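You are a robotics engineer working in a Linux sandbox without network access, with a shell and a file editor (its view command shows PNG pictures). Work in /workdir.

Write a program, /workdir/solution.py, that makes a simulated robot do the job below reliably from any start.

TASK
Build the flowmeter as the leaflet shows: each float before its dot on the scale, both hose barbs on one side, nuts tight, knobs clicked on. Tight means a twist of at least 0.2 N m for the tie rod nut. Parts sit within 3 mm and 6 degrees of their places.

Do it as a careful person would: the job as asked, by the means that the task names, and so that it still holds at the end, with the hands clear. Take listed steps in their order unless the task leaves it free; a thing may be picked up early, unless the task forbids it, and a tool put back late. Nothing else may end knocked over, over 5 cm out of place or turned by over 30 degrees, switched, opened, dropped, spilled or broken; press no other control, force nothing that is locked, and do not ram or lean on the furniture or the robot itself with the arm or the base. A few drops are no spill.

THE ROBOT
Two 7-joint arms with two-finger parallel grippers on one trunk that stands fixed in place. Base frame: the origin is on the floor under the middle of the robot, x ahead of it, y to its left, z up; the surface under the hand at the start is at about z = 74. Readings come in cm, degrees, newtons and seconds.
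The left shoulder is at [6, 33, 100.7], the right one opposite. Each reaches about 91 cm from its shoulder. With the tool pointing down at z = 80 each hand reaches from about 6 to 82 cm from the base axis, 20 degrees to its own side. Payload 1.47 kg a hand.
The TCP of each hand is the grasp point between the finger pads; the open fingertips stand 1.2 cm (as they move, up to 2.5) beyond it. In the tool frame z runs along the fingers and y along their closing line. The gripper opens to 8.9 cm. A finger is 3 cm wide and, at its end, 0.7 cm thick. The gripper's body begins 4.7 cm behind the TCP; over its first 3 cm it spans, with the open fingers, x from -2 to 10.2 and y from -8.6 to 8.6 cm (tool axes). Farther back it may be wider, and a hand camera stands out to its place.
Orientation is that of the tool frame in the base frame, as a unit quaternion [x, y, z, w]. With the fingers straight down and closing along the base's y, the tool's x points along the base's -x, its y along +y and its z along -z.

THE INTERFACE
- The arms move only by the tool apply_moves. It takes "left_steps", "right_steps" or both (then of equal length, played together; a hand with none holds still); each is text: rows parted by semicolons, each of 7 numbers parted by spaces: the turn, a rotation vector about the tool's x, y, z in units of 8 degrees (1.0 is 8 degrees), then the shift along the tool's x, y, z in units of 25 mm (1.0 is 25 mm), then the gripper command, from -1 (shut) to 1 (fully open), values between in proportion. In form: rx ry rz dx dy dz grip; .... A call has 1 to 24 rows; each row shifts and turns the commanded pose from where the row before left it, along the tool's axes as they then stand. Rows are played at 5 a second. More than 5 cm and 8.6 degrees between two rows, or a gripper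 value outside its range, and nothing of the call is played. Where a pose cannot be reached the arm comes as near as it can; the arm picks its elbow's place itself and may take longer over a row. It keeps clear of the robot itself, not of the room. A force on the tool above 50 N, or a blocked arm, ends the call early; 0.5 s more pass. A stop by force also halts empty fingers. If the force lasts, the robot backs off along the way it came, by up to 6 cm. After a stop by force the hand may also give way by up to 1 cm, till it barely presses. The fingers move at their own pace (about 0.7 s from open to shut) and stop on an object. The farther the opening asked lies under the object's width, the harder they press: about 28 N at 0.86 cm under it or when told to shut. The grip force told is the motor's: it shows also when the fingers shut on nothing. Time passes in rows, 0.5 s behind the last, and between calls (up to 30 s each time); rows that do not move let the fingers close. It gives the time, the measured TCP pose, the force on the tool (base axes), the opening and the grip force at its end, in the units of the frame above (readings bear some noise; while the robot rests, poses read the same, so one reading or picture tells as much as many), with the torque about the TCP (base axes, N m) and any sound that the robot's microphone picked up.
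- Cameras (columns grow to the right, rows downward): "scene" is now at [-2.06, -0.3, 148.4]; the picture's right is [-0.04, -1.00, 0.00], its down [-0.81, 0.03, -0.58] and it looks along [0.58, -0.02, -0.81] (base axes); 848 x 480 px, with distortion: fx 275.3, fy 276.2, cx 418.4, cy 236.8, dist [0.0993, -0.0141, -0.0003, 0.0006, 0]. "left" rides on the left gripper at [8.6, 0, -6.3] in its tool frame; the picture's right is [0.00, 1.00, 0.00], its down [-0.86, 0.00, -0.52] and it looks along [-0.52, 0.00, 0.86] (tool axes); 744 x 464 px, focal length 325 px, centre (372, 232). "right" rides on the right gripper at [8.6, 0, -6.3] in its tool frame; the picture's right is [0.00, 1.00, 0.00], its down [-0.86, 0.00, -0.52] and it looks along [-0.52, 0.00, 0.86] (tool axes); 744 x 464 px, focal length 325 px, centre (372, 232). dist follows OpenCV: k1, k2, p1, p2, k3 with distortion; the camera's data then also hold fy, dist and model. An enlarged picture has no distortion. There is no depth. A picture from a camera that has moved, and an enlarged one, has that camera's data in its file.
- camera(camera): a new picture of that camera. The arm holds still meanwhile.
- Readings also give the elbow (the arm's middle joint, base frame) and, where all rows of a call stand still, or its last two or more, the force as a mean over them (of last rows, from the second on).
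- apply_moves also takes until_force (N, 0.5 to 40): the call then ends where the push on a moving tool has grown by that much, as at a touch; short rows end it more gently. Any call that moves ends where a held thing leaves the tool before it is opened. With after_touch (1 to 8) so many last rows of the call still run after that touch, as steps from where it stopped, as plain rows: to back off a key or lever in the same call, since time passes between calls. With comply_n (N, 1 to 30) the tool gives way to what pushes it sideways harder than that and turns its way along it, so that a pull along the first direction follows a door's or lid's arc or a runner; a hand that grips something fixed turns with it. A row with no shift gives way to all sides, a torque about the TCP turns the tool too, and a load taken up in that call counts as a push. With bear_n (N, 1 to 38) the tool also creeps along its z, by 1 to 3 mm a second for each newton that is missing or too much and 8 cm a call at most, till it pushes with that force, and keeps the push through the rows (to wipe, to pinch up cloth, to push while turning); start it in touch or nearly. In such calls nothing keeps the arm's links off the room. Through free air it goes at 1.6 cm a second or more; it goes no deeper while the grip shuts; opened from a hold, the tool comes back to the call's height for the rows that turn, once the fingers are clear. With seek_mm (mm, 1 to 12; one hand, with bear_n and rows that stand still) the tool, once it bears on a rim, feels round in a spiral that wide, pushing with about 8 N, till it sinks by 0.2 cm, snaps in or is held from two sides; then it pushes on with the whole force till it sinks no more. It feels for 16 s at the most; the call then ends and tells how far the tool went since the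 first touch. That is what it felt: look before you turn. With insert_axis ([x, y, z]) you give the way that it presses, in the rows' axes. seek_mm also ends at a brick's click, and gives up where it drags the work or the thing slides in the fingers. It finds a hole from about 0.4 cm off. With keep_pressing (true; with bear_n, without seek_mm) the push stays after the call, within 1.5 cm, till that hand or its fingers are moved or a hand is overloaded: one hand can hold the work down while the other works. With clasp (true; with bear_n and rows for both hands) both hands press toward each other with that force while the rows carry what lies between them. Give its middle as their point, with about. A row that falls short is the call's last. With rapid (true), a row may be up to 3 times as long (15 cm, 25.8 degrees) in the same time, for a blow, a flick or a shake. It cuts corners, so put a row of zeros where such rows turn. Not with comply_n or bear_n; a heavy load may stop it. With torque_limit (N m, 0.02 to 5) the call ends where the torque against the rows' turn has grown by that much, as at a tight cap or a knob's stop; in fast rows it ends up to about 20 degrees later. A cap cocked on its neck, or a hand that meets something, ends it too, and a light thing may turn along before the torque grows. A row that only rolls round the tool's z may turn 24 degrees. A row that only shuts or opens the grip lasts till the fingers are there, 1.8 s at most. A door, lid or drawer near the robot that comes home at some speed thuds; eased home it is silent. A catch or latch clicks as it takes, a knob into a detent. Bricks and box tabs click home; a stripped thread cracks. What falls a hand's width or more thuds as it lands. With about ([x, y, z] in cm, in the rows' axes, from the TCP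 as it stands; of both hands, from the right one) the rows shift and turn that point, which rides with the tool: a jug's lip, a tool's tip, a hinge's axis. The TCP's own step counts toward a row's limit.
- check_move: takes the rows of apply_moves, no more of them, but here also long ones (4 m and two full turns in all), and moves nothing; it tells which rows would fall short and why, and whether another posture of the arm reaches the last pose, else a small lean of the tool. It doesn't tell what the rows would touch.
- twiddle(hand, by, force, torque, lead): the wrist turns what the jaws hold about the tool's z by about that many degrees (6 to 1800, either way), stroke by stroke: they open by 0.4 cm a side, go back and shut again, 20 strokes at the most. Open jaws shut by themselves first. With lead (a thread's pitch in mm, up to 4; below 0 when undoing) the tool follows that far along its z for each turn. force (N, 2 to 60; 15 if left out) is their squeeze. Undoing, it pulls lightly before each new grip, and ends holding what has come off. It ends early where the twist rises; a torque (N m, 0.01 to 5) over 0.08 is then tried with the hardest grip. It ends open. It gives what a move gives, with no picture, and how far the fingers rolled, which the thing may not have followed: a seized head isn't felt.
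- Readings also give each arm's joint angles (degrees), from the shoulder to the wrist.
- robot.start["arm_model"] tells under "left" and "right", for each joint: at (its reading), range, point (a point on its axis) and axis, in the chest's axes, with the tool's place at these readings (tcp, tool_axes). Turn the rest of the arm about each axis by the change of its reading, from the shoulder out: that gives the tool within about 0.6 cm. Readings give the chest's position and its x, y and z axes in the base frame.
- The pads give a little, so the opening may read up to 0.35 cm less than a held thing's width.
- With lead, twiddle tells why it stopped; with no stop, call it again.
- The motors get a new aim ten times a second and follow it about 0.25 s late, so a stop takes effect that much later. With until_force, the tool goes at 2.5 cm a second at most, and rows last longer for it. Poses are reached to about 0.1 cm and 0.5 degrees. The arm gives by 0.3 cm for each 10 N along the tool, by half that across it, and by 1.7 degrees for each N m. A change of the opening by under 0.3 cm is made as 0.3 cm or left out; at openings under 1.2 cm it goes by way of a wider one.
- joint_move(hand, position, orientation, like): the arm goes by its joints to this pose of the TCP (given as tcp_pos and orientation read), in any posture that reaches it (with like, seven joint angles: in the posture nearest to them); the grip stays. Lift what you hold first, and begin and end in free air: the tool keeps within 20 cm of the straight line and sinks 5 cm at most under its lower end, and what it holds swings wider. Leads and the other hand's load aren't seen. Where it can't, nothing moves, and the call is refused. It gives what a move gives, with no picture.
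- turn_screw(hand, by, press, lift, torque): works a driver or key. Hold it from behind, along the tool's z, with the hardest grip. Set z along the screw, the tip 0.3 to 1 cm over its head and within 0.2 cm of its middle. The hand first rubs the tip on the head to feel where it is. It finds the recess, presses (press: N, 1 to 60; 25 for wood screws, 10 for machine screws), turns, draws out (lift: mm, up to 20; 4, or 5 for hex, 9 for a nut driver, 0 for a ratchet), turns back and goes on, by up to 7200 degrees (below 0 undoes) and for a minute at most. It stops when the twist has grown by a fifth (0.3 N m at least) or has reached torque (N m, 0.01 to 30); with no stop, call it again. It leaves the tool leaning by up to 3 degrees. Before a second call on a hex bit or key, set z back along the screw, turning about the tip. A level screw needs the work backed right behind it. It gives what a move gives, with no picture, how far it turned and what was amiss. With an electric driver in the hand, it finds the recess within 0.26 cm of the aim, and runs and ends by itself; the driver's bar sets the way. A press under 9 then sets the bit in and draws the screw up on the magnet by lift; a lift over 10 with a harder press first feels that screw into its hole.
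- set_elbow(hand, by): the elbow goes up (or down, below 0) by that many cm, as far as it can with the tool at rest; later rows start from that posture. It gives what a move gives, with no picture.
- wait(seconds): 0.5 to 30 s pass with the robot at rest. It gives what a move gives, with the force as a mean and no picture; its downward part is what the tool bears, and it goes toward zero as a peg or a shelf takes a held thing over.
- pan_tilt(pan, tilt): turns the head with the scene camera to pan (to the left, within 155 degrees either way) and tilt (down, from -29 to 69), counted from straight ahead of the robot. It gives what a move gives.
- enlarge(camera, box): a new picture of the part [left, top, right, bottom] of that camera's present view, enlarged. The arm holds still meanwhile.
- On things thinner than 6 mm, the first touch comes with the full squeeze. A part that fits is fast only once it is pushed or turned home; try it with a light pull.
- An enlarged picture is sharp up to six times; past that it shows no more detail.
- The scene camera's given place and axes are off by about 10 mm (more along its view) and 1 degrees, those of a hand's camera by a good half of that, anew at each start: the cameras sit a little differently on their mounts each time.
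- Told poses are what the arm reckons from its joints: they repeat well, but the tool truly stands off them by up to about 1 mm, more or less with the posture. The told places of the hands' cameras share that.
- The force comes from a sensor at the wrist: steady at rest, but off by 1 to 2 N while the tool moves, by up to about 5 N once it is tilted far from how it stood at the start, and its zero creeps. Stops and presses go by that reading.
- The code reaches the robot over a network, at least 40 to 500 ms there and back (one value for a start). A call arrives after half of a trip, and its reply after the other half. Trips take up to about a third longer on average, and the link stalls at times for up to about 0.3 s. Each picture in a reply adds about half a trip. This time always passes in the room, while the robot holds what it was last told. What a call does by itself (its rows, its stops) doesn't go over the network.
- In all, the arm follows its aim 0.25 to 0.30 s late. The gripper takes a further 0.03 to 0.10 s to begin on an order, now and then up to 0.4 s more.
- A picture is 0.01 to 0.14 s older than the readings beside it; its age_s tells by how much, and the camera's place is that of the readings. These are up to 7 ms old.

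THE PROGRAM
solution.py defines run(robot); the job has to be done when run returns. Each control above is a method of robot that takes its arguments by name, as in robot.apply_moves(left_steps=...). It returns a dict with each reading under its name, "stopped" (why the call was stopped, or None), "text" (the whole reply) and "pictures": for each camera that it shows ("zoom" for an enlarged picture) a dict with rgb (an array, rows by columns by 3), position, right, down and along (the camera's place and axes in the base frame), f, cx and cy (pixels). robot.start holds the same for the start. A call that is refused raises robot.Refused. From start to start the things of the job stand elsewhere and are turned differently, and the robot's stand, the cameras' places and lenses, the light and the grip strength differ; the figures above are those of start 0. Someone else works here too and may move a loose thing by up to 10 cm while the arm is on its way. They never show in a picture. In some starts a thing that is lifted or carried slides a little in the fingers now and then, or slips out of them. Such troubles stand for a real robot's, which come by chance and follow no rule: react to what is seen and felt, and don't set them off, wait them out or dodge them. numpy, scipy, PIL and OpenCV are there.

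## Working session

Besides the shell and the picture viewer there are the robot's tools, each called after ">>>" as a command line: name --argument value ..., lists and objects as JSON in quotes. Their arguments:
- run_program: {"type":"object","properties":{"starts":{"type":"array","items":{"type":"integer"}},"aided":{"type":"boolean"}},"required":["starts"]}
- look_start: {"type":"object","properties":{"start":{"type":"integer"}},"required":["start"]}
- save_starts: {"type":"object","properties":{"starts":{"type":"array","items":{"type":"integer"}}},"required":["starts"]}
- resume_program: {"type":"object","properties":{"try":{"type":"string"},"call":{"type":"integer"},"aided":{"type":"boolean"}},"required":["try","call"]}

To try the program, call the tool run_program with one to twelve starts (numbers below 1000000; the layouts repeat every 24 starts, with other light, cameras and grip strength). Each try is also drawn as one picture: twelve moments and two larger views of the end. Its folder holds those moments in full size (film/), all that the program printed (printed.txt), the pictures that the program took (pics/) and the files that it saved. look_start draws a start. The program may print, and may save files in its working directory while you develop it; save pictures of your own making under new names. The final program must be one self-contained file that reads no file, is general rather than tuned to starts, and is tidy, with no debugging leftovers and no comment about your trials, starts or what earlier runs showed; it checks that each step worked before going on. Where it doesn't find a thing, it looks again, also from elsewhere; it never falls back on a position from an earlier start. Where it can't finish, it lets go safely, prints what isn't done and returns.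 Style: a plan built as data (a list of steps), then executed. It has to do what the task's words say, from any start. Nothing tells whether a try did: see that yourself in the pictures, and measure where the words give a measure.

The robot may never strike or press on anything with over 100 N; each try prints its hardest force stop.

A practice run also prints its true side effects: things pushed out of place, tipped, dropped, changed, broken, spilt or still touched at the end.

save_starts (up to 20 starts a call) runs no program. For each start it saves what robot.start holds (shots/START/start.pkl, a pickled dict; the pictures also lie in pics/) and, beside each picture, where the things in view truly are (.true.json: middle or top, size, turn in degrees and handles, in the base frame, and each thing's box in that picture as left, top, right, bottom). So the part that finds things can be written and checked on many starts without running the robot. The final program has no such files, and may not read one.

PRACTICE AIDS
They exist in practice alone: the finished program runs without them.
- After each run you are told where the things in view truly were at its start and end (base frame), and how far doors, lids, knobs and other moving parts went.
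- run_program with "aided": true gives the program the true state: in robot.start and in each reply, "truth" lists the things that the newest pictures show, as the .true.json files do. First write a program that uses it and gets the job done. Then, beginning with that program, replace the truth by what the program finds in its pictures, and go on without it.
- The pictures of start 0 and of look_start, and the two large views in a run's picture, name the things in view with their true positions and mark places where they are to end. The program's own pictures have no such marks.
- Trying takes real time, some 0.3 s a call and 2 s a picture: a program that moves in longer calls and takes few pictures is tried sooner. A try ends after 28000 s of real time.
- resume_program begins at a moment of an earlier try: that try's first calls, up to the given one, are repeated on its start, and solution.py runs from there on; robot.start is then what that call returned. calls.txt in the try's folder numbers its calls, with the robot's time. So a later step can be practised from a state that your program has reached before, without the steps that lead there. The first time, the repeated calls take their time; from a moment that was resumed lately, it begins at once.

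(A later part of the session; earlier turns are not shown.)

```bash
cd /workdir; cat dev/t13.py dev/drops_data.py
```

```text
exec(open('/workdir/dev/fake.py').read()); exec(open('/workdir/dev/drops_data.py').read())
C=drop_cases(); ims=[]; NV=int(sys.argv[1]); sel=list(map(int,sys.argv[2:]))
for k,(R,name,s,calls,T) in enumerate(C):
    if sel and k not in sel: continue
    B=R.bench(name); kind=_KINDS[s['kind']]; t0=time.time()
    V=[R.view(c) for c in calls[:NV]]; near=s['near']
    things=B.near(near*(1,1,0)+TABLE*Z)
    V=[v.behind(placed([B.one(LEAFLET)])) for v in V]
    f=fit_tumbled(V,kind,s['last'],placed(things))
    c=np.array(T['centre']); mid=lambda p:carry(p,kind.shape.middle+(kind is BLOCK)*X*0)
    if not f: print(k,'none'); continue
    print(k,s['kind'],'%.1fs'%(time.time()-t0),'err %.1f sup %.2f/%d'%(np.linalg.norm(mid(f.pose)-c),f.support,f.tested),'tilt %d/%.0f yaw %d/%.0f'%(T['tilt'],angle_between(f.pose[:3,2],Z),T['yaw'],heading_of(f.pose[:3,0])),'swung %.0f'%wrap(T['yaw']-heading_of(s['last'][:3,0])),'|',' '.join(re.findall(r'\((0\.\d+, \d+)',_LOG[-1])),flush=True)
def drop_cases(pre='019'):
    out=[]
    for d in sorted(glob.glob('/workdir/runs/'+pre+'*'),key=lambda s:int(s.split('start')[1])):
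        R=Run(os.path.basename(d)+'/'[:0]) if False else None
        R=Run.__new__(Run); Run.__init__(R,os.path.basename(d))
        for name,s in R.states.items():
            if name.startswith('after') and 'span' in s:
                calls=[c for c in R.files if s['span'][0]<c<=s['span'][1]]
                T=[t for c in calls for t in R.calls[c-1]['reply'].get('truth',[]) if s['kind'].split()[-1] in t['name']]
                out.append((R,name,s,calls,T[-1] if T else None))
    return out
```

```bash
cd /workdir && ls && ls src dev old && wc -l src/*
```

```text
build.py
dev
mont.py
old
pics
runs
shots
solution.py
src
start0
tmp
dev:
a1.py
a2.py
a3.py
an2.py
arm.py
col.py
common.py
drops.py
drops_data.py
e1.py
e2.py
e3.py
e4.py
e5.py
e6.py
e7.py
ed.py
exp1.py
exp2.py
exp3.py
exp4.py
exp5.py
fake.py
fing.py
fing2.py
fing3.py
fing4.py
g1.py
g2.py
g3.py
geo1.py
geo2.py
geo3.py
geo4.py
geo5.py
geo6.py
geo7.py
geo8.py
hooks.py
k1.py
last.sh
leaf.py
leaf2.py
lib.py
lint.py
mkbench.py
new04.py
show.py
stats.py
t1.py
t10.py
t11.py
t12.py
t13.py
t14.py
t15.py
t16.py
t17.py
t18.py
t19.py
t2.py
t20.py
t21.py
t3.py
t4.py
t5.py
t6.py
t7.py
t8.py
t9.py
tri.py
u1.py
u2.py
u3.py

old:
solution_020.py
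src0
src_014
src_015
src_015b
src_017
src_018
src_018a
src_020
src_023
v013

src:
01_geometry.py
02_parts.py
03_fitting.py
04_finding.py
05_kinematics.py
06_planning.py
07_arm.py
08_cell.py
09_skills.py
10_plan.py
   272 src/01_geometry.py
   179 src/02_parts.py
   283 src/03_fitting.py
   496 src/04_finding.py
    69 src/05_kinematics.py
   654 src/06_planning.py
   165 src/07_arm.py
   225 src/08_cell.py
   499 src/09_skills.py
    63 src/10_plan.py
  2905 total
```

```bash
cd /workdir && cat src/01* src/02* src/03*
```

```text
"""Builds the flowmeter of the leaflet. Lengths are in cm, angles in degrees, forces in N."""
import copy
from contextlib import suppress
from dataclasses import dataclass, replace
from functools import cached_property, lru_cache, partial
from itertools import combinations

import cv2
import numpy as np
from scipy.ndimage import binary_fill_holes, gaussian_filter1d
from scipy.sparse.csgraph import dijkstra
from scipy.spatial import ConvexHull, cKDTree
from scipy.spatial.transform import Rotation


class Setback(Exception):
    """Something did not go as meant. The step may be tried again."""


# ---------------------------------------------------------------- frames and solids

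X, Y, Z = np.eye(3)


def unit(v):
    v = np.asarray(v, float)
    return v / np.maximum(np.linalg.norm(v, axis=-1, keepdims=True), 1e-12)


def wrap(angle):
    return (angle + 180.0) % 360.0 - 180.0


def grid(*axes):
    """All combinations of the given values, one in each row."""
    return np.stack(np.meshgrid(*axes, indexing="ij"), -1).reshape(-1, len(axes)).astype(float)


def spaced(low, high, step):
    return np.linspace(low, high, int(np.ceil(abs(high - low) / step)) + 1)


def frame(position=(0, 0, 0), rotation=None):
    pose = np.eye(4)
    pose[:3, 3] = position
    if rotation is not None:
        pose[:3, :3] = rotation
    return pose


def shift(x=0.0, y=0.0, z=0.0):
    return frame((x, y, z))


def turn(axis, angle=1.0):
    """The turn by the rotation vector axis * angle."""
    return frame(rotation=cv2.Rodrigues(np.radians(np.asarray(axis, float) * angle))[0])


def nudge(twist):
    """A motion from its three shifts and three turns."""
    return shift(*twist[:3]) @ turn(twist[3:])


def nudges(twists):
    motions = np.tile(np.eye(4), (len(twists), 1, 1))
    motions[:, :3, :3] = Rotation.from_rotvec(twists[:, 3:], degrees=True).as_matrix()
    motions[:, :3, 3] = twists[:, :3]
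    return motions


def flats(points, headings):
    return nudges(np.column_stack([points, np.outer(headings, Z)]))


def flat(x, y, z, heading=0.0):
    return shift(x, y, z) @ turn(Z, heading)


def inverse(pose):
    return np.linalg.inv(pose)


def carry(pose, points):
    """The points as moved by one pose, or by each of many."""
    offset = pose[:3, 3] if pose.ndim == 2 else pose[:, None, :3, 3]
    return np.asarray(points, float) @ np.swapaxes(pose[..., :3, :3], -1, -2) + offset


def heading_of(vector):
    return np.degrees(np.arctan2(vector[..., 1], vector[..., 0]))


def angle_between(a, b):
    return np.degrees(np.arccos(np.clip(unit(a) @ unit(b), -1, 1)))


def rotation_vector(pose):
    return Rotation.from_matrix(pose[..., :3, :3]).as_rotvec(degrees=True)


def apart(a, b):
    """The distance and the angle between two poses."""
    return np.linalg.norm(a[:3, 3] - b[:3, 3]), np.linalg.norm(rotation_vector(inverse(a) @ b))


def between(a, b, share):
    return frame(a[:3, 3] + share * (b[:3, 3] - a[:3, 3]), (a @ turn(rotation_vector(inverse(a) @ b), share))[:3, :3])


def segment(a, b, step):
    """Points along a straight edge, with their directions."""
    a, b = np.asarray(a, float), np.asarray(b, float)
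    count = max(2, int(np.linalg.norm(b - a) / step + 0.37))
    along = (np.arange(count)[:, None] + 0.5) / count
    return a + along * (b - a), np.tile(unit(b - a), (count, 1))


def circle(radius, height, step):
    count = max(12, int(2 * np.pi * radius / step + 0.37))
    angle = np.arange(count) * 2 * np.pi / count
    cos, sin = np.cos(angle), np.sin(angle)
    return (np.column_stack([radius * cos, radius * sin, np.full(count, height)]),
            np.column_stack([-sin, cos, np.zeros(count)]))


class Box:
    """A solid. Unless it is edged its edges are not looked for; if it is clear it hides nothing."""

    def __init__(self, xs, ys, zs, pose=np.eye(4), edged=True, clear=False):
        self.low, self.high = np.sort([xs, ys, zs], axis=1).T.astype(float)
        self.pose, self.edged, self.clear = pose, edged, clear

    def distance(self, points):
        out = np.maximum(self.low - points, points - self.high)
        return np.linalg.norm(np.maximum(out, 0), axis=-1) + np.minimum(out.max(-1), 0)

    def edges(self, eye, step):
        corners = grid(*zip(self.low, self.high))
        return [segment(corners[a], corners[a | bit], step) for a in range(8) for bit in (1, 2, 4) if not a & bit]

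    def surface(self, step):
        points = grid(*(spaced(low, high, step) for low, high in zip(self.low, self.high)))
        return points[self.distance(points) > -1e-6]


class Lathe:
    """A solid turned about z. Its profile lists (radius, height) anticlockwise."""

    def __init__(self, profile, pose=np.eye(4), edged=True, clear=False):
        self.profile = np.array(profile, float)
        self.pose, self.edged, self.clear = pose, edged, clear
        self.sides = [(a, b) for a, b in zip(self.profile, np.roll(self.profile, -1, 0)) if a[0] or b[0]]
        radius, height = self.profile.T
        self.low = np.array([-radius.max(), -radius.max(), height.min()])
        self.high = np.array([radius.max(), radius.max(), height.max()])

    def distance(self, points):
        radius, height = np.hypot(points[..., 0], points[..., 1]), points[..., 2]
        nearest, inside = np.full(radius.shape, np.inf), np.zeros(radius.shape, bool)
        for a, b in self.sides:
            (dr, dh), r, h = b - a, radius - a[0], height - a[1]
            along = np.clip((r * dr + h * dh) / (dr * dr + dh * dh), 0, 1)
            nearest = np.minimum(nearest, (r - along * dr) ** 2 + (h - along * dh) ** 2)
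            if dh:
                inside ^= ((a[1] > height) != (b[1] > height)) & (r < h * dr / dh)
        return np.sqrt(nearest) * np.where(inside, -1, 1)

    def edges(self, eye, step):
        found = [circle(radius, height, step) for radius, height in self.profile if radius]
        bearing, away = np.arctan2(eye[1], eye[0]), np.hypot(eye[0], eye[1])
        for a, b in self.sides:
            dr, dh = b - a
            if dh > 0 and abs(cos := (a[0] + dr / dh * (eye[2] - a[1])) / (away + 1e-9)) < 1:
                for angle in (bearing - np.arccos(cos), bearing + np.arccos(cos)):
                    out = np.array([np.cos(angle), np.sin(angle), 0])
                    found.append(segment(a[0] * out + a[1] * Z, b[0] * out + b[1] * Z, step))
        return found

    def surface(self, step):
        return np.vstack([circle(*(a + share * (b - a)), step)[0] for a, b in self.sides
                          for share in spaced(0, 1, step / np.linalg.norm(b - a))[1:]])


def cylinder(radius, bottom, top, pose=np.eye(4), **options):
    return Lathe([(0, bottom), (radius, bottom), (radius, top), (0, top)], pose, **options)


class Ring:
    """A round edge on a surface."""

    def __init__(self, radius, pose):
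        self.radius, self.pose = radius, pose

    def edges(self, eye, step):
        return [circle(self.radius, 0.0, step)]


class Line:
    """Straight edges on a surface, from point to point."""

    def __init__(self, *points, pose=np.eye(4)):
        self.points, self.pose = points, pose

    def edges(self, eye, step):
        return [segment(a, b, step) for a, b in zip(self.points, self.points[1:])]


def oblong(xs, ys, pose):
    return Line(*[(xs[i], ys[j], 0) for i, j in ((0, 0), (1, 0), (1, 1), (0, 1), (0, 0))], pose=pose)


class Shape:
    """Solids, and marks on them that show as further edges."""

    def __init__(self, solids, marks=()):
        self.solids, self.marks = list(solids), list(marks)
        self.opaque = [solid for solid in self.solids if not solid.clear]
        self.corners = np.vstack([carry(s.pose, grid(*zip(s.low, s.high))) for s in self.solids])
        self.low, self.high = self.corners.min(0), self.corners.max(0)
        self.middle, self.radius = (self.low + self.high) / 2, np.linalg.norm(self.high - self.low) / 2

    @cached_property
    def hulls(self):
        """For each solid, points that span it."""
        return [carry(s.pose, s.surface(30.0 if isinstance(s, Box) else 0.6)) for s in self.solids]

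    @cached_property
    def cloud(self):
        """Points all over the surface."""
        return np.vstack([carry(s.pose, s.surface(max(0.6, self.radius / 25))) for s in self.solids])

    def distance(self, points, solids=None):
        return np.min([s.distance((points - s.pose[:3, 3]) @ s.pose[:3, :3]) for s in solids or self.solids], axis=0)

    def edges(self, eye, step):
        """Points on all edges and outlines as seen from eye, their directions, and which lie on marks."""
        points, directions, marked = [], [], []
        for piece in [solid for solid in self.solids if solid.edged] + self.marks:
            for p, d in piece.edges(carry(inverse(piece.pose), eye), step):
                points.append(carry(piece.pose, p))
                directions.append(d @ piece.pose[:3, :3].T)
                marked.append(np.full(len(p), piece in self.marks))
        return np.vstack(points), np.vstack(directions), np.concatenate(marked)

    def hides(self, points, eye, first=0.03):
        """Whether the shape stands between each point and the eye."""
        hidden = np.zeros(len(points), bool)
        rays, length = unit(eye - points), np.linalg.norm(eye - points, axis=1)
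        nearest = np.einsum("ij,ij->i", self.middle - points, rays)
        miss = np.linalg.norm(points + np.maximum(nearest, 0)[:, None] * rays - self.middle, axis=1)
        gone, end = np.maximum(first, nearest - self.radius), np.minimum(length, nearest + self.radius)
        live = np.flatnonzero(miss < self.radius)
        for count in range(40):
            if not len(live) or not self.opaque:
                break
            gap = self.distance(points[live] + gone[live, None] * rays[live], self.opaque)
            hidden[live] = gap < -0.003
            gone[live] += np.maximum(gap, 0.02 + 0.015 * count)
            live = live[~hidden[live] & (gone[live] < end[live])]
        return hidden


def joined(pairs):
    """One shape made of several, given as (shape, pose) pairs."""
    def moved(piece, pose):
        piece = copy.copy(piece)
        piece.pose = pose @ piece.pose
        return piece

    return Shape([moved(solid, pose) for shape, pose in pairs for solid in shape.solids],
                 [moved(mark, pose) for shape, pose in pairs for mark in shape.marks])
# ---------------------------------------------------------------- the things of the job, and the gripper

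TABLE = 74.0
TAN, GREY, DARK, WHITE, GREEN, BLUE, RED, GOLD = (1 << k for k in range(8))
NEUTRAL = GREY | DARK | WHITE
COLUMNS, RODS, SLOT = (-3.8, 0.0, 3.8), (-8.0, 8.0), 2.7
FLOOR, DECK, SHOULDER, ROD_TOP = 2.2, 3.6, 13.3, 16.5


@dataclass(eq=False)
class Kind:
    """A sort of thing. Its frame lies at the middle of its bottom; x points to a barb, y to the back."""
    name: str
    shape: Shape
    colour: int = 0           # of a small round part
    patches: tuple = ()       # (points, colours) by which a large thing is searched
    tell: tuple = ()          # (points, colours) that tell which way round it stands
    headings: tuple = (0,)    # turns about z that leave its outline much the same
    holds: tuple = ()         # (kind, pose) of what stands in it at first
    width: float = 0.0        # between the fingers
    opening: float = 0.0      # the opening with which it is approached
    release: float = 0.0      # the opening that lets it go, and approaches it where room is short
    zone: tuple = (0.0, 0.0)  # the heights between which it is held
    offsets: tuple = (0.0,)   # the places along x where it may be held
    round: bool = True

    @property
    def beacon(self):
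        """The colour by which a fallen round part is searched, and the height on its axis at which that shows."""
        return (self.colour, self.shape.middle[2]) if self.colour else (BLUE, self.shape.high[2] - 0.3)


@dataclass(eq=False)
class Thing:
    kind: Kind
    pose: np.ndarray
    on: "Thing" = None    # what it stands in or on, if not the table
    seat: "Seat" = None   # where it has been built in
    lost: bool = False    # it has not turned out to be where it was seen
    fallen: bool = False  # it has been measured as it lies, from two sides

    @property
    def middle(self):
        return carry(self.pose, self.kind.shape.middle)


@dataclass(eq=False)
class Seat:
    """A place for a part. Heights count from the table."""
    kind: Kind
    place: tuple         # where the part ends up, in the base's frame
    mouth: float         # the height at which it meets what takes it
    level: float         # the fingers stay above this height...
    rim: float = np.inf  # ...within this distance of the part's axis
    into: Kind = None    # the part that takes it, if not the base
    drop: float = 0.0    # how far above its end it is let go
    lean: float = 70.0   # how far the hand may lean
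    firm: bool = True    # whether it is lowered until it bears on something
    push: float = 8.0    # the force at which the lowering ends


def around(half_length, half_width, sides=slice(None)):
    """Points on the table in front of a footprint, at its ends and behind it."""
    along, across = spaced(-half_length, half_length, 2.5), spaced(-half_width, half_width, 2.5)
    rows = [grid(along, [-half_width - 1.2], [0]), grid([-half_length - 1.5, half_length + 1.5], across, [0]),
            grid(along, [half_width + 1.2], [0])]
    return np.vstack(rows[sides])


def turned(name, profile, colour, **options):
    return Kind(name, Shape([Lathe(profile)]), colour, **options)


def plate_kind(name, clear, marks=(), tell=()):
    return Kind(name, Shape([Box((-5.5, 5.5), (-0.2, 0.2), (0, 10.6), clear=clear)], marks), tell=tell, round=False,
                width=0.4, opening=2.0, release=1.0, zone=(8.7, 10.6),
                offsets=(-2.7, -2.3, -1.9, -1.5, -1.1, 1.1, 1.5, 1.9, 2.3, 2.7))


ALONG_X = turn(Y, 90)
BASE = Kind("base", Shape(
    [Box((-10.48, 10.48), (-4.97, 4.97), (0, 1.15)), Box((-9.5, 9.5), (-3.4, 3.4), (1.15, DECK))]
    + [Lathe([(0, DECK), (0.89, DECK), (0.89, SHOULDER), (0.4, SHOULDER), (0.4, 16.25), (0.3, ROD_TOP), (0, ROD_TOP)],
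             shift(x)) for x in RODS]
    + [cylinder(0.4, 9.5, 11.5, shift(z=2.4) @ ALONG_X, edged=False, clear=True)],
    [Ring(radius, shift(x, 0, DECK - depth)) for x in COLUMNS for radius, depth in ((1.56, 0), (1.41, 0.16))]
    + [oblong((-5.6, 5.6), (y - 0.385, y + 0.385), shift(z=DECK)) for y in (-SLOT, SLOT)]),
    patches=((grid(spaced(-9, 9, 3), (-2.6, 0, 2.6), [DECK]), NEUTRAL),
             (grid(spaced(-9.7, 9.7, 4), (-4.3, 4.3), [1.15]), GREY | DARK),
             (grid(RODS, [0], (6, 9, 12)), DARK), (around(10.5, 5.5), TAN)),
    tell=(grid((10.2, 10.6, 11.0), [0], (2.4, 2.55)), GOLD), headings=(0, 180))
BLOCK = Kind("valve block", Shape(
    [Box((-9.48, 9.48), (-1.59, 1.59), (0, 2.4))]
    + [Lathe([(0, 2.4), (0.8, 2.4), (0.8, 2.82), (0.295, 2.82), (0.295, 3.68), (0.19, 3.8), (0, 3.8)], shift(x))
< truncated lines 367-457 >
...MORPH_ELLIPSE, (2 * round(width / 2) + 1,) * 2)


class Picture:
    """The pixels of a picture and the maps made from them. white is the table's tint in that camera, if known."""

    def __init__(self, data, white=None):
        self.rgb = np.ascontiguousarray(data["rgb"], dtype=np.uint8)
        self.f, self.centre = float(data["f"]), np.array([data["cx"], data["cy"]], float)
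        self.size = np.array(self.rgb.shape[1::-1])
        self.tone = cv2.GaussianBlur(np.log(self.rgb.astype(np.float32) + 20), (0, 0), 0.8)
        red, green, blue = cv2.split(np.log(cv2.GaussianBlur(self.rgb.astype(np.float32), (0, 0), 0.8) + 8))
        self.tint = cv2.merge([red - green, green - blue, (red + green + blue) / 3])
        self.table = self.table_tint(white)
        self.maps = {}

    def table_tint(self, known):
        """The table's redness, yellowness and brightness. It is the warmest of the common pale colours."""
        tints = cv2.blur(self.tint, (5, 5))[::4, ::4].reshape(-1, 3)
        if known is None:
            bright = tints[tints[:, 2] > 4.2]
            options = grid(spaced(-0.06, 0.3, 0.01), spaced(0, 0.34, 0.01))
            shares = np.array([(np.abs(bright[:, :2] - option) < 0.02).all(1).mean() for option in options])
            best = options[np.argmax(np.minimum(shares, 0.05) ** 2 * np.exp(6 * options.sum(1)))]
            known = np.median(bright[(np.abs(bright[:, :2] - best) < 0.04).all(1)], axis=0)
        alike = (np.abs(tints - known) < (0.05, 0.06, 0.6)).all(1)
        return np.median(tints[alike], axis=0) if alike.mean() > 0.12 else known

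    @cached_property
    def colours(self):
        return self.classify(1.0)

    def classify(self, gain):
        """The colour of each pixel, as one of the flags TAN to GOLD. A gain over 1 makes up for pale tints."""
        redder, yellower, brighter = cv2.split(((self.tint - self.table) * (gain, gain, 1)).astype(np.float32))
        rules = ((GREEN, (redder < -0.28) & (yellower > -0.2)), (BLUE, yellower < -0.45), (RED, redder > 0.55),
                 (GOLD, yellower > 0.25), (DARK, brighter < -0.85),
                 (TAN, (np.abs(redder) < 0.06) & (np.abs(yellower - 0.02) < 0.1) & (brighter < 0.3)),
                 (WHITE, brighter > 0.22))
        return np.select([rule for _, rule in rules], [colour for colour, _ in rules], GREY).astype(np.uint8)

    def edge_maps(self, slack):
        """For eight directions: how well an edge within slack pixels runs that way."""
        if slack not in self.maps:
            dx, dy = (cv2.Sobel(self.tone, cv2.CV_32F, *order, scale=1 / 8) for order in ((1, 0), (0, 1)))
            xx, yy, xy = (cv2.GaussianBlur((a * b).sum(2), (0, 0), 1.0) for a, b in ((dx, dx), (dy, dy), (dx, dy)))
            maps = []
            for angle in np.arange(8) * np.pi / 4:
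                energy = np.maximum((xx - yy) * np.cos(angle) + 2 * xy * np.sin(angle) - 0.5 * (xx + yy), 0)
                strength = cv2.dilate(energy / (energy + 0.03 ** 2), disc(2 * slack))
                maps.append(cv2.GaussianBlur(strength, (0, 0), 0.6 * slack + 0.3))
            self.maps[slack] = (maps - 0.5 * np.mean(maps, axis=0)).astype(np.float16)
        return self.maps[slack]


class Camera:
    """A pinhole camera: its pose, focal length, centre and size."""

    def __init__(self, pose, f, centre, size):
        self.pose, self.f, self.centre, self.size = pose, f, centre, size
        self.eye = pose[:3, 3]

    def depth(self, points):
        return (points - self.eye) @ self.pose[:3, 2]

    def project(self, points):
        seen = (points - self.eye) @ self.pose[:3, :3]
        return self.centre + self.f * seen[..., :2] / np.maximum(seen[..., 2:], 0.5)

    def at_height(self, pixels, height):
        across = (np.asarray(pixels, float) - self.centre) / self.f
        rays = np.concatenate([across, np.ones_like(across[..., :1])], -1) @ self.pose[:3, :3].T
        return self.eye + rays * (height - self.eye[2]) / np.minimum(rays[..., 2:], -1e-3)

    def inside(self, pixels, margin=0.0):
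        return np.all((pixels >= margin) & (pixels <= self.size - 1 - margin), axis=-1)

    def scale(self, point):
        """Pixels to the cm at that point."""
        return self.f / np.maximum(self.depth(point), 1.0)

    def silhouette(self, placed, margin=0):
        """The pixels that these (shape, pose) pairs cover."""
        mask = np.zeros(self.size[::-1], np.uint8)
        for shape, pose in placed:
            for hull in shape.hulls:
                points = carry(pose, hull)
                if self.depth(points).min() > 0.6:
                    cv2.fillConvexPoly(mask, cv2.convexHull(np.round(self.project(points)).astype(np.int32)), 1)
        return cv2.dilate(mask, np.ones((2 * margin + 1,) * 2, np.uint8)) > 0

    def lookup(self, image, points):
        """The image's value at each point, zero outside it."""
        pixels = np.round(self.project(points)).astype(int)
        inside = self.inside(pixels) & (self.depth(points) > 1)
        return image[pixels[..., 1] * inside, pixels[..., 0] * inside] * inside


class View(Camera):
    """A picture, where its camera stood, and the (shape, pose) pairs that may be in the way."""

    def __init__(self, picture, pose, screens=()):
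        super().__init__(pose, picture.f, picture.centre, picture.size)
        self.picture, self.screens = picture, list(screens)

    def behind(self, screens):
        return View(self.picture, self.pose, self.screens + list(screens))

    @cached_property
    def colours(self):
        """The picture's colours, zero where a screen is."""
        return self.picture.colours * ~self.silhouette(self.screens, 4)

    def screened(self, points):
        hidden = np.zeros(len(points), bool)
        for shape, pose in self.screens:
            back, live = inverse(pose), np.flatnonzero(~hidden)
            hidden[live] = shape.hides(carry(back, points[live]), carry(back, self.eye))
        return hidden

    def outline(self, shape, pose, spacing=5.0, margin=2.0):
        """The edge points that should show (in the shape's frame), their pixels and the edges' normals."""
        eye = carry(inverse(pose), self.eye)
        step = max(spacing / self.scale(carry(pose, shape.middle)), shape.radius / 100)
        points, directions, marked = shape.edges(eye, step)
        placed = carry(pose, points)
        pixels = self.project(placed)
        along = self.project(placed + 0.01 * directions @ pose[:3, :3].T) - pixels
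        keep = np.flatnonzero(self.inside(pixels, margin) & (self.depth(placed) > 2)
                              & (np.linalg.norm(along, axis=1) > 0.002 * self.scale(placed)))
        keep = keep[~shape.hides(points[keep], eye, np.where(marked[keep], 0.45, 0.03))]
        keep = keep[~self.screened(placed[keep])]
        return points[keep], pixels[keep], unit(along[keep, ::-1] * (1, -1))

    def nearest_edges(self, pixels, normals, reach):
        """How far along each normal the likeliest edge lies, and how clear it is (0 to 1)."""
        if not len(pixels):
            return np.zeros(0), np.zeros(0)
        offsets = np.arange(-np.ceil(reach) - 2, np.ceil(reach) + 2.1, 0.5)
        beside = normals[:, None, None, ::-1] * (1, -1) * np.arange(-2, 3)[:, None]
        places = pixels[:, None, None] + normals[:, None, None] * offsets[:, None, None] + beside
        profile = cv2.remap(self.picture.tone, places.reshape(len(pixels), -1, 2).astype(np.float32), None,
                            cv2.INTER_LINEAR, borderMode=cv2.BORDER_REPLICATE).reshape(len(pixels), -1, 5, 3).mean(2)
        slope = np.linalg.norm(profile[:, 2:] - profile[:, :-2], axis=2)
        before, here, after, offsets = slope[:, :-2], slope[:, 1:-1], slope[:, 2:], offsets[2:-2]
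        clear = np.where((here >= before) & (here > after), np.clip((here - 0.012) / (here + 0.04), 0, 1), 0)
        best = np.argmax(clear * np.sqrt(here) * np.exp(-2 * (offsets / reach) ** 2), axis=1)
        pick = np.arange(len(pixels)), best
        bend = np.minimum(before[pick] - 2 * here[pick] + after[pick], -1e-9)
        return offsets[best] + np.clip(0.25 * (before[pick] - after[pick]) / bend, -0.5, 0.5), clear[pick]

    def support(self, shape, pose):
        """How many points of the shape's edges the picture shows in place, and how many were tested."""
        _, pixels, normals = self.outline(shape, pose)
        slack = 0.6 + 0.04 * self.scale(carry(pose, shape.middle))
        offset, clear = self.nearest_edges(pixels, normals, 2 * slack)
        return (np.minimum(2.5 * clear, 1) * np.exp(-0.5 * (offset / slack) ** 4)).sum(), len(pixels)


def align(scene, spread, reaches, start=None):
    """Fits numbers to pictures. scene(numbers) lists (view, shape, pose); spread is their doubt about zero."""
    spread = np.asarray(spread, float)
    numbers = np.zeros(len(spread)) if start is None else np.array(start, float)
    for reach in reaches:
        matches = []
        for view, shape, pose in scene(numbers):
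            points, pixels, normals = view.outline(shape, pose)
            offset, clear = view.nearest_edges(pixels, normals, reach)
            matches.append((points, normals, (pixels * normals).sum(1) + offset, clear))

        def misfit(numbers):
            return np.concatenate([(view.project(carry(pose, points)) * normals).sum(1) - found for
                                   (view, _, pose), (points, normals, found, _) in zip(scene(numbers), matches)])

        error, clear = misfit(numbers), np.concatenate([match[3] for match in matches])
        slopes = np.column_stack([(misfit(numbers + 1e-3 * step) - error) / 1e-3 for step in np.eye(len(spread))])
        change = np.zeros(len(spread))
        for width in np.linspace(0.6, 0.25, 6) * reach:
            weighted = slopes.T * clear / (1 + ((error + slopes @ change) / width) ** 2) ** 2 / 4
            change = -np.linalg.solve(weighted @ slopes + np.diag(spread ** -2),
                                      weighted @ error + numbers / spread ** 2)
        numbers += change
    return numbers


def edge_scores(view, shape, pose, motions, slack):
    """How well the shape's edges meet the picture's after each of many small motions in its frame."""
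    points, _, normals = view.outline(shape, pose, spacing=max(4, 1.5 * slack), margin=-20)
    if len(points) < 8:
        return np.zeros(len(motions))
    thin = len(points) // 250 + 1
    way = np.round(np.arctan2(normals[::thin, 1], normals[::thin, 0]) * 8 / np.pi).astype(int) % 8
    maps, scores = view.picture.edge_maps(slack), []
    for some in np.array_split(pose @ motions, len(motions) // 2000 + 1):
        moved = np.round(view.project(carry(some, points[::thin]))).astype(int)
        inside = view.inside(moved)
        scores.append((maps[way, moved[..., 1] * inside, moved[..., 0] * inside] * inside).sum(1, dtype=float))
    return np.concatenate(scores) * thin


@dataclass
class Fit:
    pose: np.ndarray
    support: float  # the share of the tested edge points that were found in place
    tested: int

    @property
    def merit(self):
        """The support, weighted so that of two good fits the one that explains more edges wins."""
        return self.support * (self.tested / 200) ** 0.2


def judge(views, shape, pose):
    found, tested = np.sum([view.support(shape, pose) for view in views], axis=0)
    return Fit(pose, found / (tested + 3), int(tested))


def prefer(first, second, margin):
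    """The first of two fits, unless the second is better by that margin."""
    return second if second.support > first.support + margin else first


def fit(views, shape, guess, doubt, play=(0,) * 6, pivot=None, tries=3):
    """The pose near the guess that the views show.

    doubt and play hold three shifts and three turns in the pivot's frame: the first are searched through, the second
    only adjusted at the end.
    """
    doubt, spread = np.asarray(doubt, float), np.maximum(doubt, play)
    free = np.flatnonzero(spread)
    inner = shift(*shape.middle) if pivot is None else inverse(guess) @ pivot
    lever = np.radians(0.7 * np.linalg.norm(shape.corners - inner[:3, 3], axis=1).max())
    pixels = max(view.scale(carry(guess, shape.middle)) for view in views) * np.repeat([1, lever], 3)
    slack = next(s for s in (2, 3, 4, 6, 9, 13, 20, 30, 50, 200) if np.prod(doubt * pixels // (1.5 * s) * 2 + 1) < 9000)
    twists = grid(*(np.linspace(-d, d, 2 * n + 1) * (n > 0) for d, n in
                    zip(doubt, (doubt * pixels // (1.5 * slack)).astype(int))))
    scores = sum(edge_scores(view, shape, guess, inner @ nudges(twists) @ inverse(inner), slack) for view in views)
    scores *= 1 - 0.1 * ((twists[:, free] / spread[free]) ** 2).mean(1)
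    reaches = [reach for reach in (22, 14, 9, 6, 4) if reach <= 2 * slack] + [3, 2.5, 2]

    def posed(numbers):
        return guess @ inner @ nudge(np.bincount(free, numbers, 6)) @ inverse(inner)

    fits, enough = [], 0.8 * scores.max()
    while not fits or len(fits) < tries and scores.max() > max(enough, 0):
        start = twists[np.argmax(scores)]
        scores[(np.abs(twists - start) * pixels).max(1) < 3.2 * slack] = -1
        numbers = align(lambda n: [(view, shape, posed(n)) for view in views], spread[free], reaches, start[free])
        fits.append(judge(views, shape, posed(numbers)))
    return max(fits, key=lambda found: found.support)


def calibrate(shots):
    """Where a hand's camera sits in the tool frame, from (picture, opening) pairs that show the fingers."""
    picture, opening = shots[0]
    rough = fit([View(picture, MOUNT)], fingers(opening), np.eye(4), (1.2, 1.2, 1.5, 0, 0, 0), pivot=MOUNT)
    start = np.append((inverse(rough.pose @ MOUNT) @ MOUNT)[:3, 3], np.zeros(3))
    numbers = align(lambda n: [(View(picture, MOUNT @ nudge(n)), fingers(opening), np.eye(4))
                               for picture, opening in shots], (0.7, 0.7, 1, 1, 1, 1), (9, 6, 4, 3, 3, 2, 2), start)
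    mount = MOUNT @ nudge(numbers)
    return mount, judge([View(shots[-1][0], mount)], fingers(shots[-1][1]), np.eye(4)).support


def trued(views, mount, landmarks):
    """One camera's views, corrected for the tilt that the fingers leave in doubt, so that they agree on landmarks."""
    def tilted(numbers):
        tilt = inverse(mount) @ turn((*numbers[:2], 0)) @ mount
        return [View(view.picture, view.pose @ tilt, view.screens) for view in views]

    def scene(numbers):
        return [(view, shape, pose @ flat(x, y, 0, heading)) for view in tilted(numbers)
                for (shape, pose), (x, y, heading) in zip(landmarks, numbers[2:].reshape(-1, 3))]

    if not landmarks: return views  # DEV
    numbers = align(scene, [0.5, 0.5] + [0.5, 0.5, 1] * len(landmarks), (8, 6, 4, 3, 2))  # DEV
    log("trued", numbers)  # DEV
    return tilted(numbers)  # DEV
    return tilted(align(scene, [0.5, 0.5] + [0.5, 0.5, 1] * len(landmarks), (8, 6, 4, 3, 2))) if landmarks else views
```

```bash
cd /workdir && sed -n 92,200p src/02*; head -8 src/03*
```

```text
BLOCK = Kind("valve block", Shape(
    [Box((-9.48, 9.48), (-1.59, 1.59), (0, 2.4))]
    + [Lathe([(0, 2.4), (0.8, 2.4), (0.8, 2.82), (0.295, 2.82), (0.295, 3.68), (0.19, 3.8), (0, 3.8)], shift(x))
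       for x in COLUMNS]
    + [cylinder(0.4, 9.5, 11.5, shift(z=1.2) @ ALONG_X, edged=False, clear=True)],
    [Ring(0.445, shift(x, 0, 2.4)) for x in RODS]),
    patches=((grid(spaced(-8.7, 8.7, 2), (-1, 1), [2.4]), NEUTRAL | GOLD), (grid(COLUMNS, (-0.5, 0.5), [2.8]), GOLD),
             (around(10, 2.2), TAN)),
    tell=(grid((10.2, 10.6, 11.0), [0], (1.2, 1.35)), GOLD), headings=(0, 180),
    width=3.2, opening=4.4, release=4.0, zone=(0.4, 2.4), offsets=(0.0, -2.0, 2.0), round=False)
DOTS = grid(COLUMNS, [-0.2], [9.55])
SCALE = plate_kind("scale plate", False, tell=(DOTS, BLUE | RED | GOLD))
GUARD = plate_kind("tube guard", True, [Line((-5.2, -0.2, 0), (-5.2, -0.2, 10.2), (5.2, -0.2, 10.2), (5.2, -0.2, 0))])
PLATES = SCALE, GUARD
TUBE = Kind("flow tube", Shape(
    [cylinder(0.99, 0, 8.9), cylinder(1.0, 8.9, 10.5, edged=False, clear=True)],
    [Ring(1.0, shift(z=height)) for height in (2.0, 2.52, 10.0, 10.39)]),
    tell=(grid((-0.3, 0.3), (-0.3, 0.3), [2.26]), WHITE), width=2.0, opening=4.0, release=2.8, zone=(8.0, 10.5))
ROD = Kind("tie rod", Shape([cylinder(0.89, DECK, SHOULDER), cylinder(0.4, SHOULDER, ROD_TOP)]),
           width=1.79, opening=4.2, release=4.2, zone=(10.6, SHOULDER))
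CUP = turned("seal cup", [(0.4, 0), (1.376, 0), (1.376, 2.3), (1.18, 2.3), (1.035, 2.16), (1.035, 0.4), (0.4, 0.4)],
             GREEN, width=1.9, opening=4.2, release=3.3, zone=(0.2, 2.3))
FLOATS = [turned(f"{name} float", [(0, 0), (0.38, 0), (0.6, 0.39), (0.6, 2.12), (0.5, 2.22), (0, 2.22)],
                 colour, width=1.2, opening=2.6, release=1.8, zone=(0.45, 2.1))
          for name, colour in (("blue", BLUE), ("red", RED), ("gold", GOLD))]
STOP = turned("float stop", [(0, 0), (0.52, 0), (0.68, 0.12), (0.68, 0.7), (1, 0.7), (1, 1.6), (0.8, 1.8), (0, 1.8)],
              WHITE, width=2.0, opening=3.6, release=2.8, zone=(0.7, 1.6))
NUT = turned("nut", [(0.53, 0), (0.76, 0), (0.82, 0.39), (1.27, 0.39), (1.27, 1.39), (0.476, 1.39), (0.42, 0.1)],
             GOLD, width=2.55, opening=4.1, release=3.4, zone=(0.39, 1.39))
KNOB = turned("knob", [(0.4, 0), (0.973, 0), (0.973, 1.53), (0.853, 1.69), (0, 1.69), (0, 1.1), (0.4, 1.1)],
              DARK, width=2.0, opening=3.6, release=2.8, zone=(0.2, 1.53))
SMALL = [CUP, *FLOATS, STOP, NUT, KNOB]

PEGS = [shift(x, 6.5, 1.5) for x in (-6.5, 0, 6.5)]
RACK = Kind("rack", Shape(
    [Box((-9.5, 9.5), (-9.5, 9.5), (0, 1.5))] + [cylinder(0.65, 0, 2.4, peg, edged=False, clear=True) for peg in PEGS],
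    [Ring(0.63, shift(x, y, 1.5)) for x in (-6.5, 0, 6.5) for y in (-7.0, -0.5)]),
    patches=((grid(spaced(-8.5, 8.5, 3), spaced(-8.5, 8.5, 3), [1.5]), GREY | DARK), (around(9.5, 9.5), TAN)),
    headings=(0, 90, 180, 270), holds=tuple((TUBE, peg) for peg in PEGS))
STAND = Kind("stand", Shape(
    [Box((-6, 6), (-4, 4), (0, 0.6))]
    + [Box((-6, 6), (side * inner, side * outer), (0.6, 2.4)) for side in (-1, 1)
       for inner, outer in ((1.6, 2.54), (3.08, 4))]),
    patches=((grid(spaced(-5, 5, 2.5), (-3.5, -1.5, 0.5), [2]), GREY | DARK),
             (grid((-4.8, -2, 2, 4.8), [2.6], (7.5, 9, 10.5)), WHITE | GREY), (around(6, 4), TAN)),
    tell=(np.vstack([DOTS + (x, 2.8, 0.6) for x in (-0.3, 0, 0.3)]), BLUE | RED | GOLD),
    holds=((GUARD, shift(0, -2.8, 0.6)), (SCALE, shift(0, 2.8, 0.6))))
BOARD = turn(X, 60)
LEAFLET = Kind("leaflet", Shape(
    [Box((-21.2, 21.2), (0, 30.4), (-0.3, 0), BOARD), Box((-21.2, 21.2), (15, 19.5), (0, 25), edged=False, clear=True),
     Box((-21.2, 21.2), (7, 15), (0, 11), edged=False, clear=True)],
    [oblong((5.6, 19.5), (1.3, 7.85), BOARD)]),
    patches=((carry(BOARD, grid((-20.4, -10, 0, 10, 20.4), (0.6, 9, 18.5, 27.5), [0])), WHITE),
             (carry(BOARD, grid(spaced(6.5, 18.5, 3), (2, 7), [0])), GREY | DARK),
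             (grid(spaced(-20, 20, 4), [-1.5], [0]), TAN), (grid((-23.5, 23.5), (1, 4, 7), [0]), TAN)))
LARGE = [LEAFLET, RACK, BASE, STAND, BLOCK]
STOCK = {BASE: 1, LEAFLET: 1, CUP: 3, TUBE: 3, STOP: 3, GUARD: 1, SCALE: 1, BLOCK: 1, NUT: 2, KNOB: 3,
         **{kind: 1 for kind in FLOATS}}

FULL_OPENING = 8.87
BODY = Shape([Box((-2.7, 2.7), (-5.2, 5.2), (-9, -4.7)), Box((-3.7, 3.7), (-5.3, 5.3), (-18, -9)),
              cylinder(4.6, -30, -18), Box((-5.5, -3), (-1.7, 1.7), (-12, -8.3)),
              Box((3, 8.5), (-1, 1), (-12.3, -8)), Box((7.5, 11.1), (-1.4, 1.4), (-9.8, -6.3))])
FINGERS_DOWN = turn(Y, 180)
MOUNT = frame((8.6, 0, -6.3), np.column_stack([Y, unit((-0.856, 0, -0.517)), unit((-0.517, 0, 0.856))]))


def fingertip(opening):
    """How far the fingertips stand beyond the TCP."""
    return np.sqrt(5.41 ** 2 - (opening / 2 - 0.92) ** 2) - 2.89


@lru_cache(maxsize=64)
def fingers(opening):
    """The fingers and their links, marked where the hand's own camera sees sharp edges."""
    tip, half, solids, marks = fingertip(opening), opening / 2, [], []
    for side in (-1, 1):
        at = shift(0, side * half, tip)
        solids += [Box((-x, x), (side * inner, side * outer), zs, at, edged=False) for x, inner, outer, zs in (
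            (1.57, 0, 0.7, (-4.1, 0)), (0.85, 0.7, 1.35, (-4.1, -0.9)), (1.35, 0.2, 2.4, (-5.3, -3.9)),
            (1.35, 0.2, min(5.2 - 0.05 * opening, 8.6 - half), (-8.5 - tip, -5.1)))]
        marks += [Line(*[(x, side * y, z) for x, y, z in line], pose=at) for line in (
            ((1.574, 0.7, -0.5), (1.574, 0.7, -3.6)), ((1.454, 0.25, -0.143), (1.454, 0.6, -0.143)),
            ((1.457, 0, -0.7), (1.457, 0, -3.4)), ((-1.457, 0, -0.7), (-1.457, 0, -3.4)),
            ((1, 0, -0.17), (-1, 0, -0.17)))]
    return Shape(solids, marks)




# ---------------------------------------------------------------- pictures, and shapes fitted to them

def disc(width):
    return cv2.getStructuringElement(cv2.MORPH_ELLIPSE, (2 * round(width / 2) + 1,) * 2)
```

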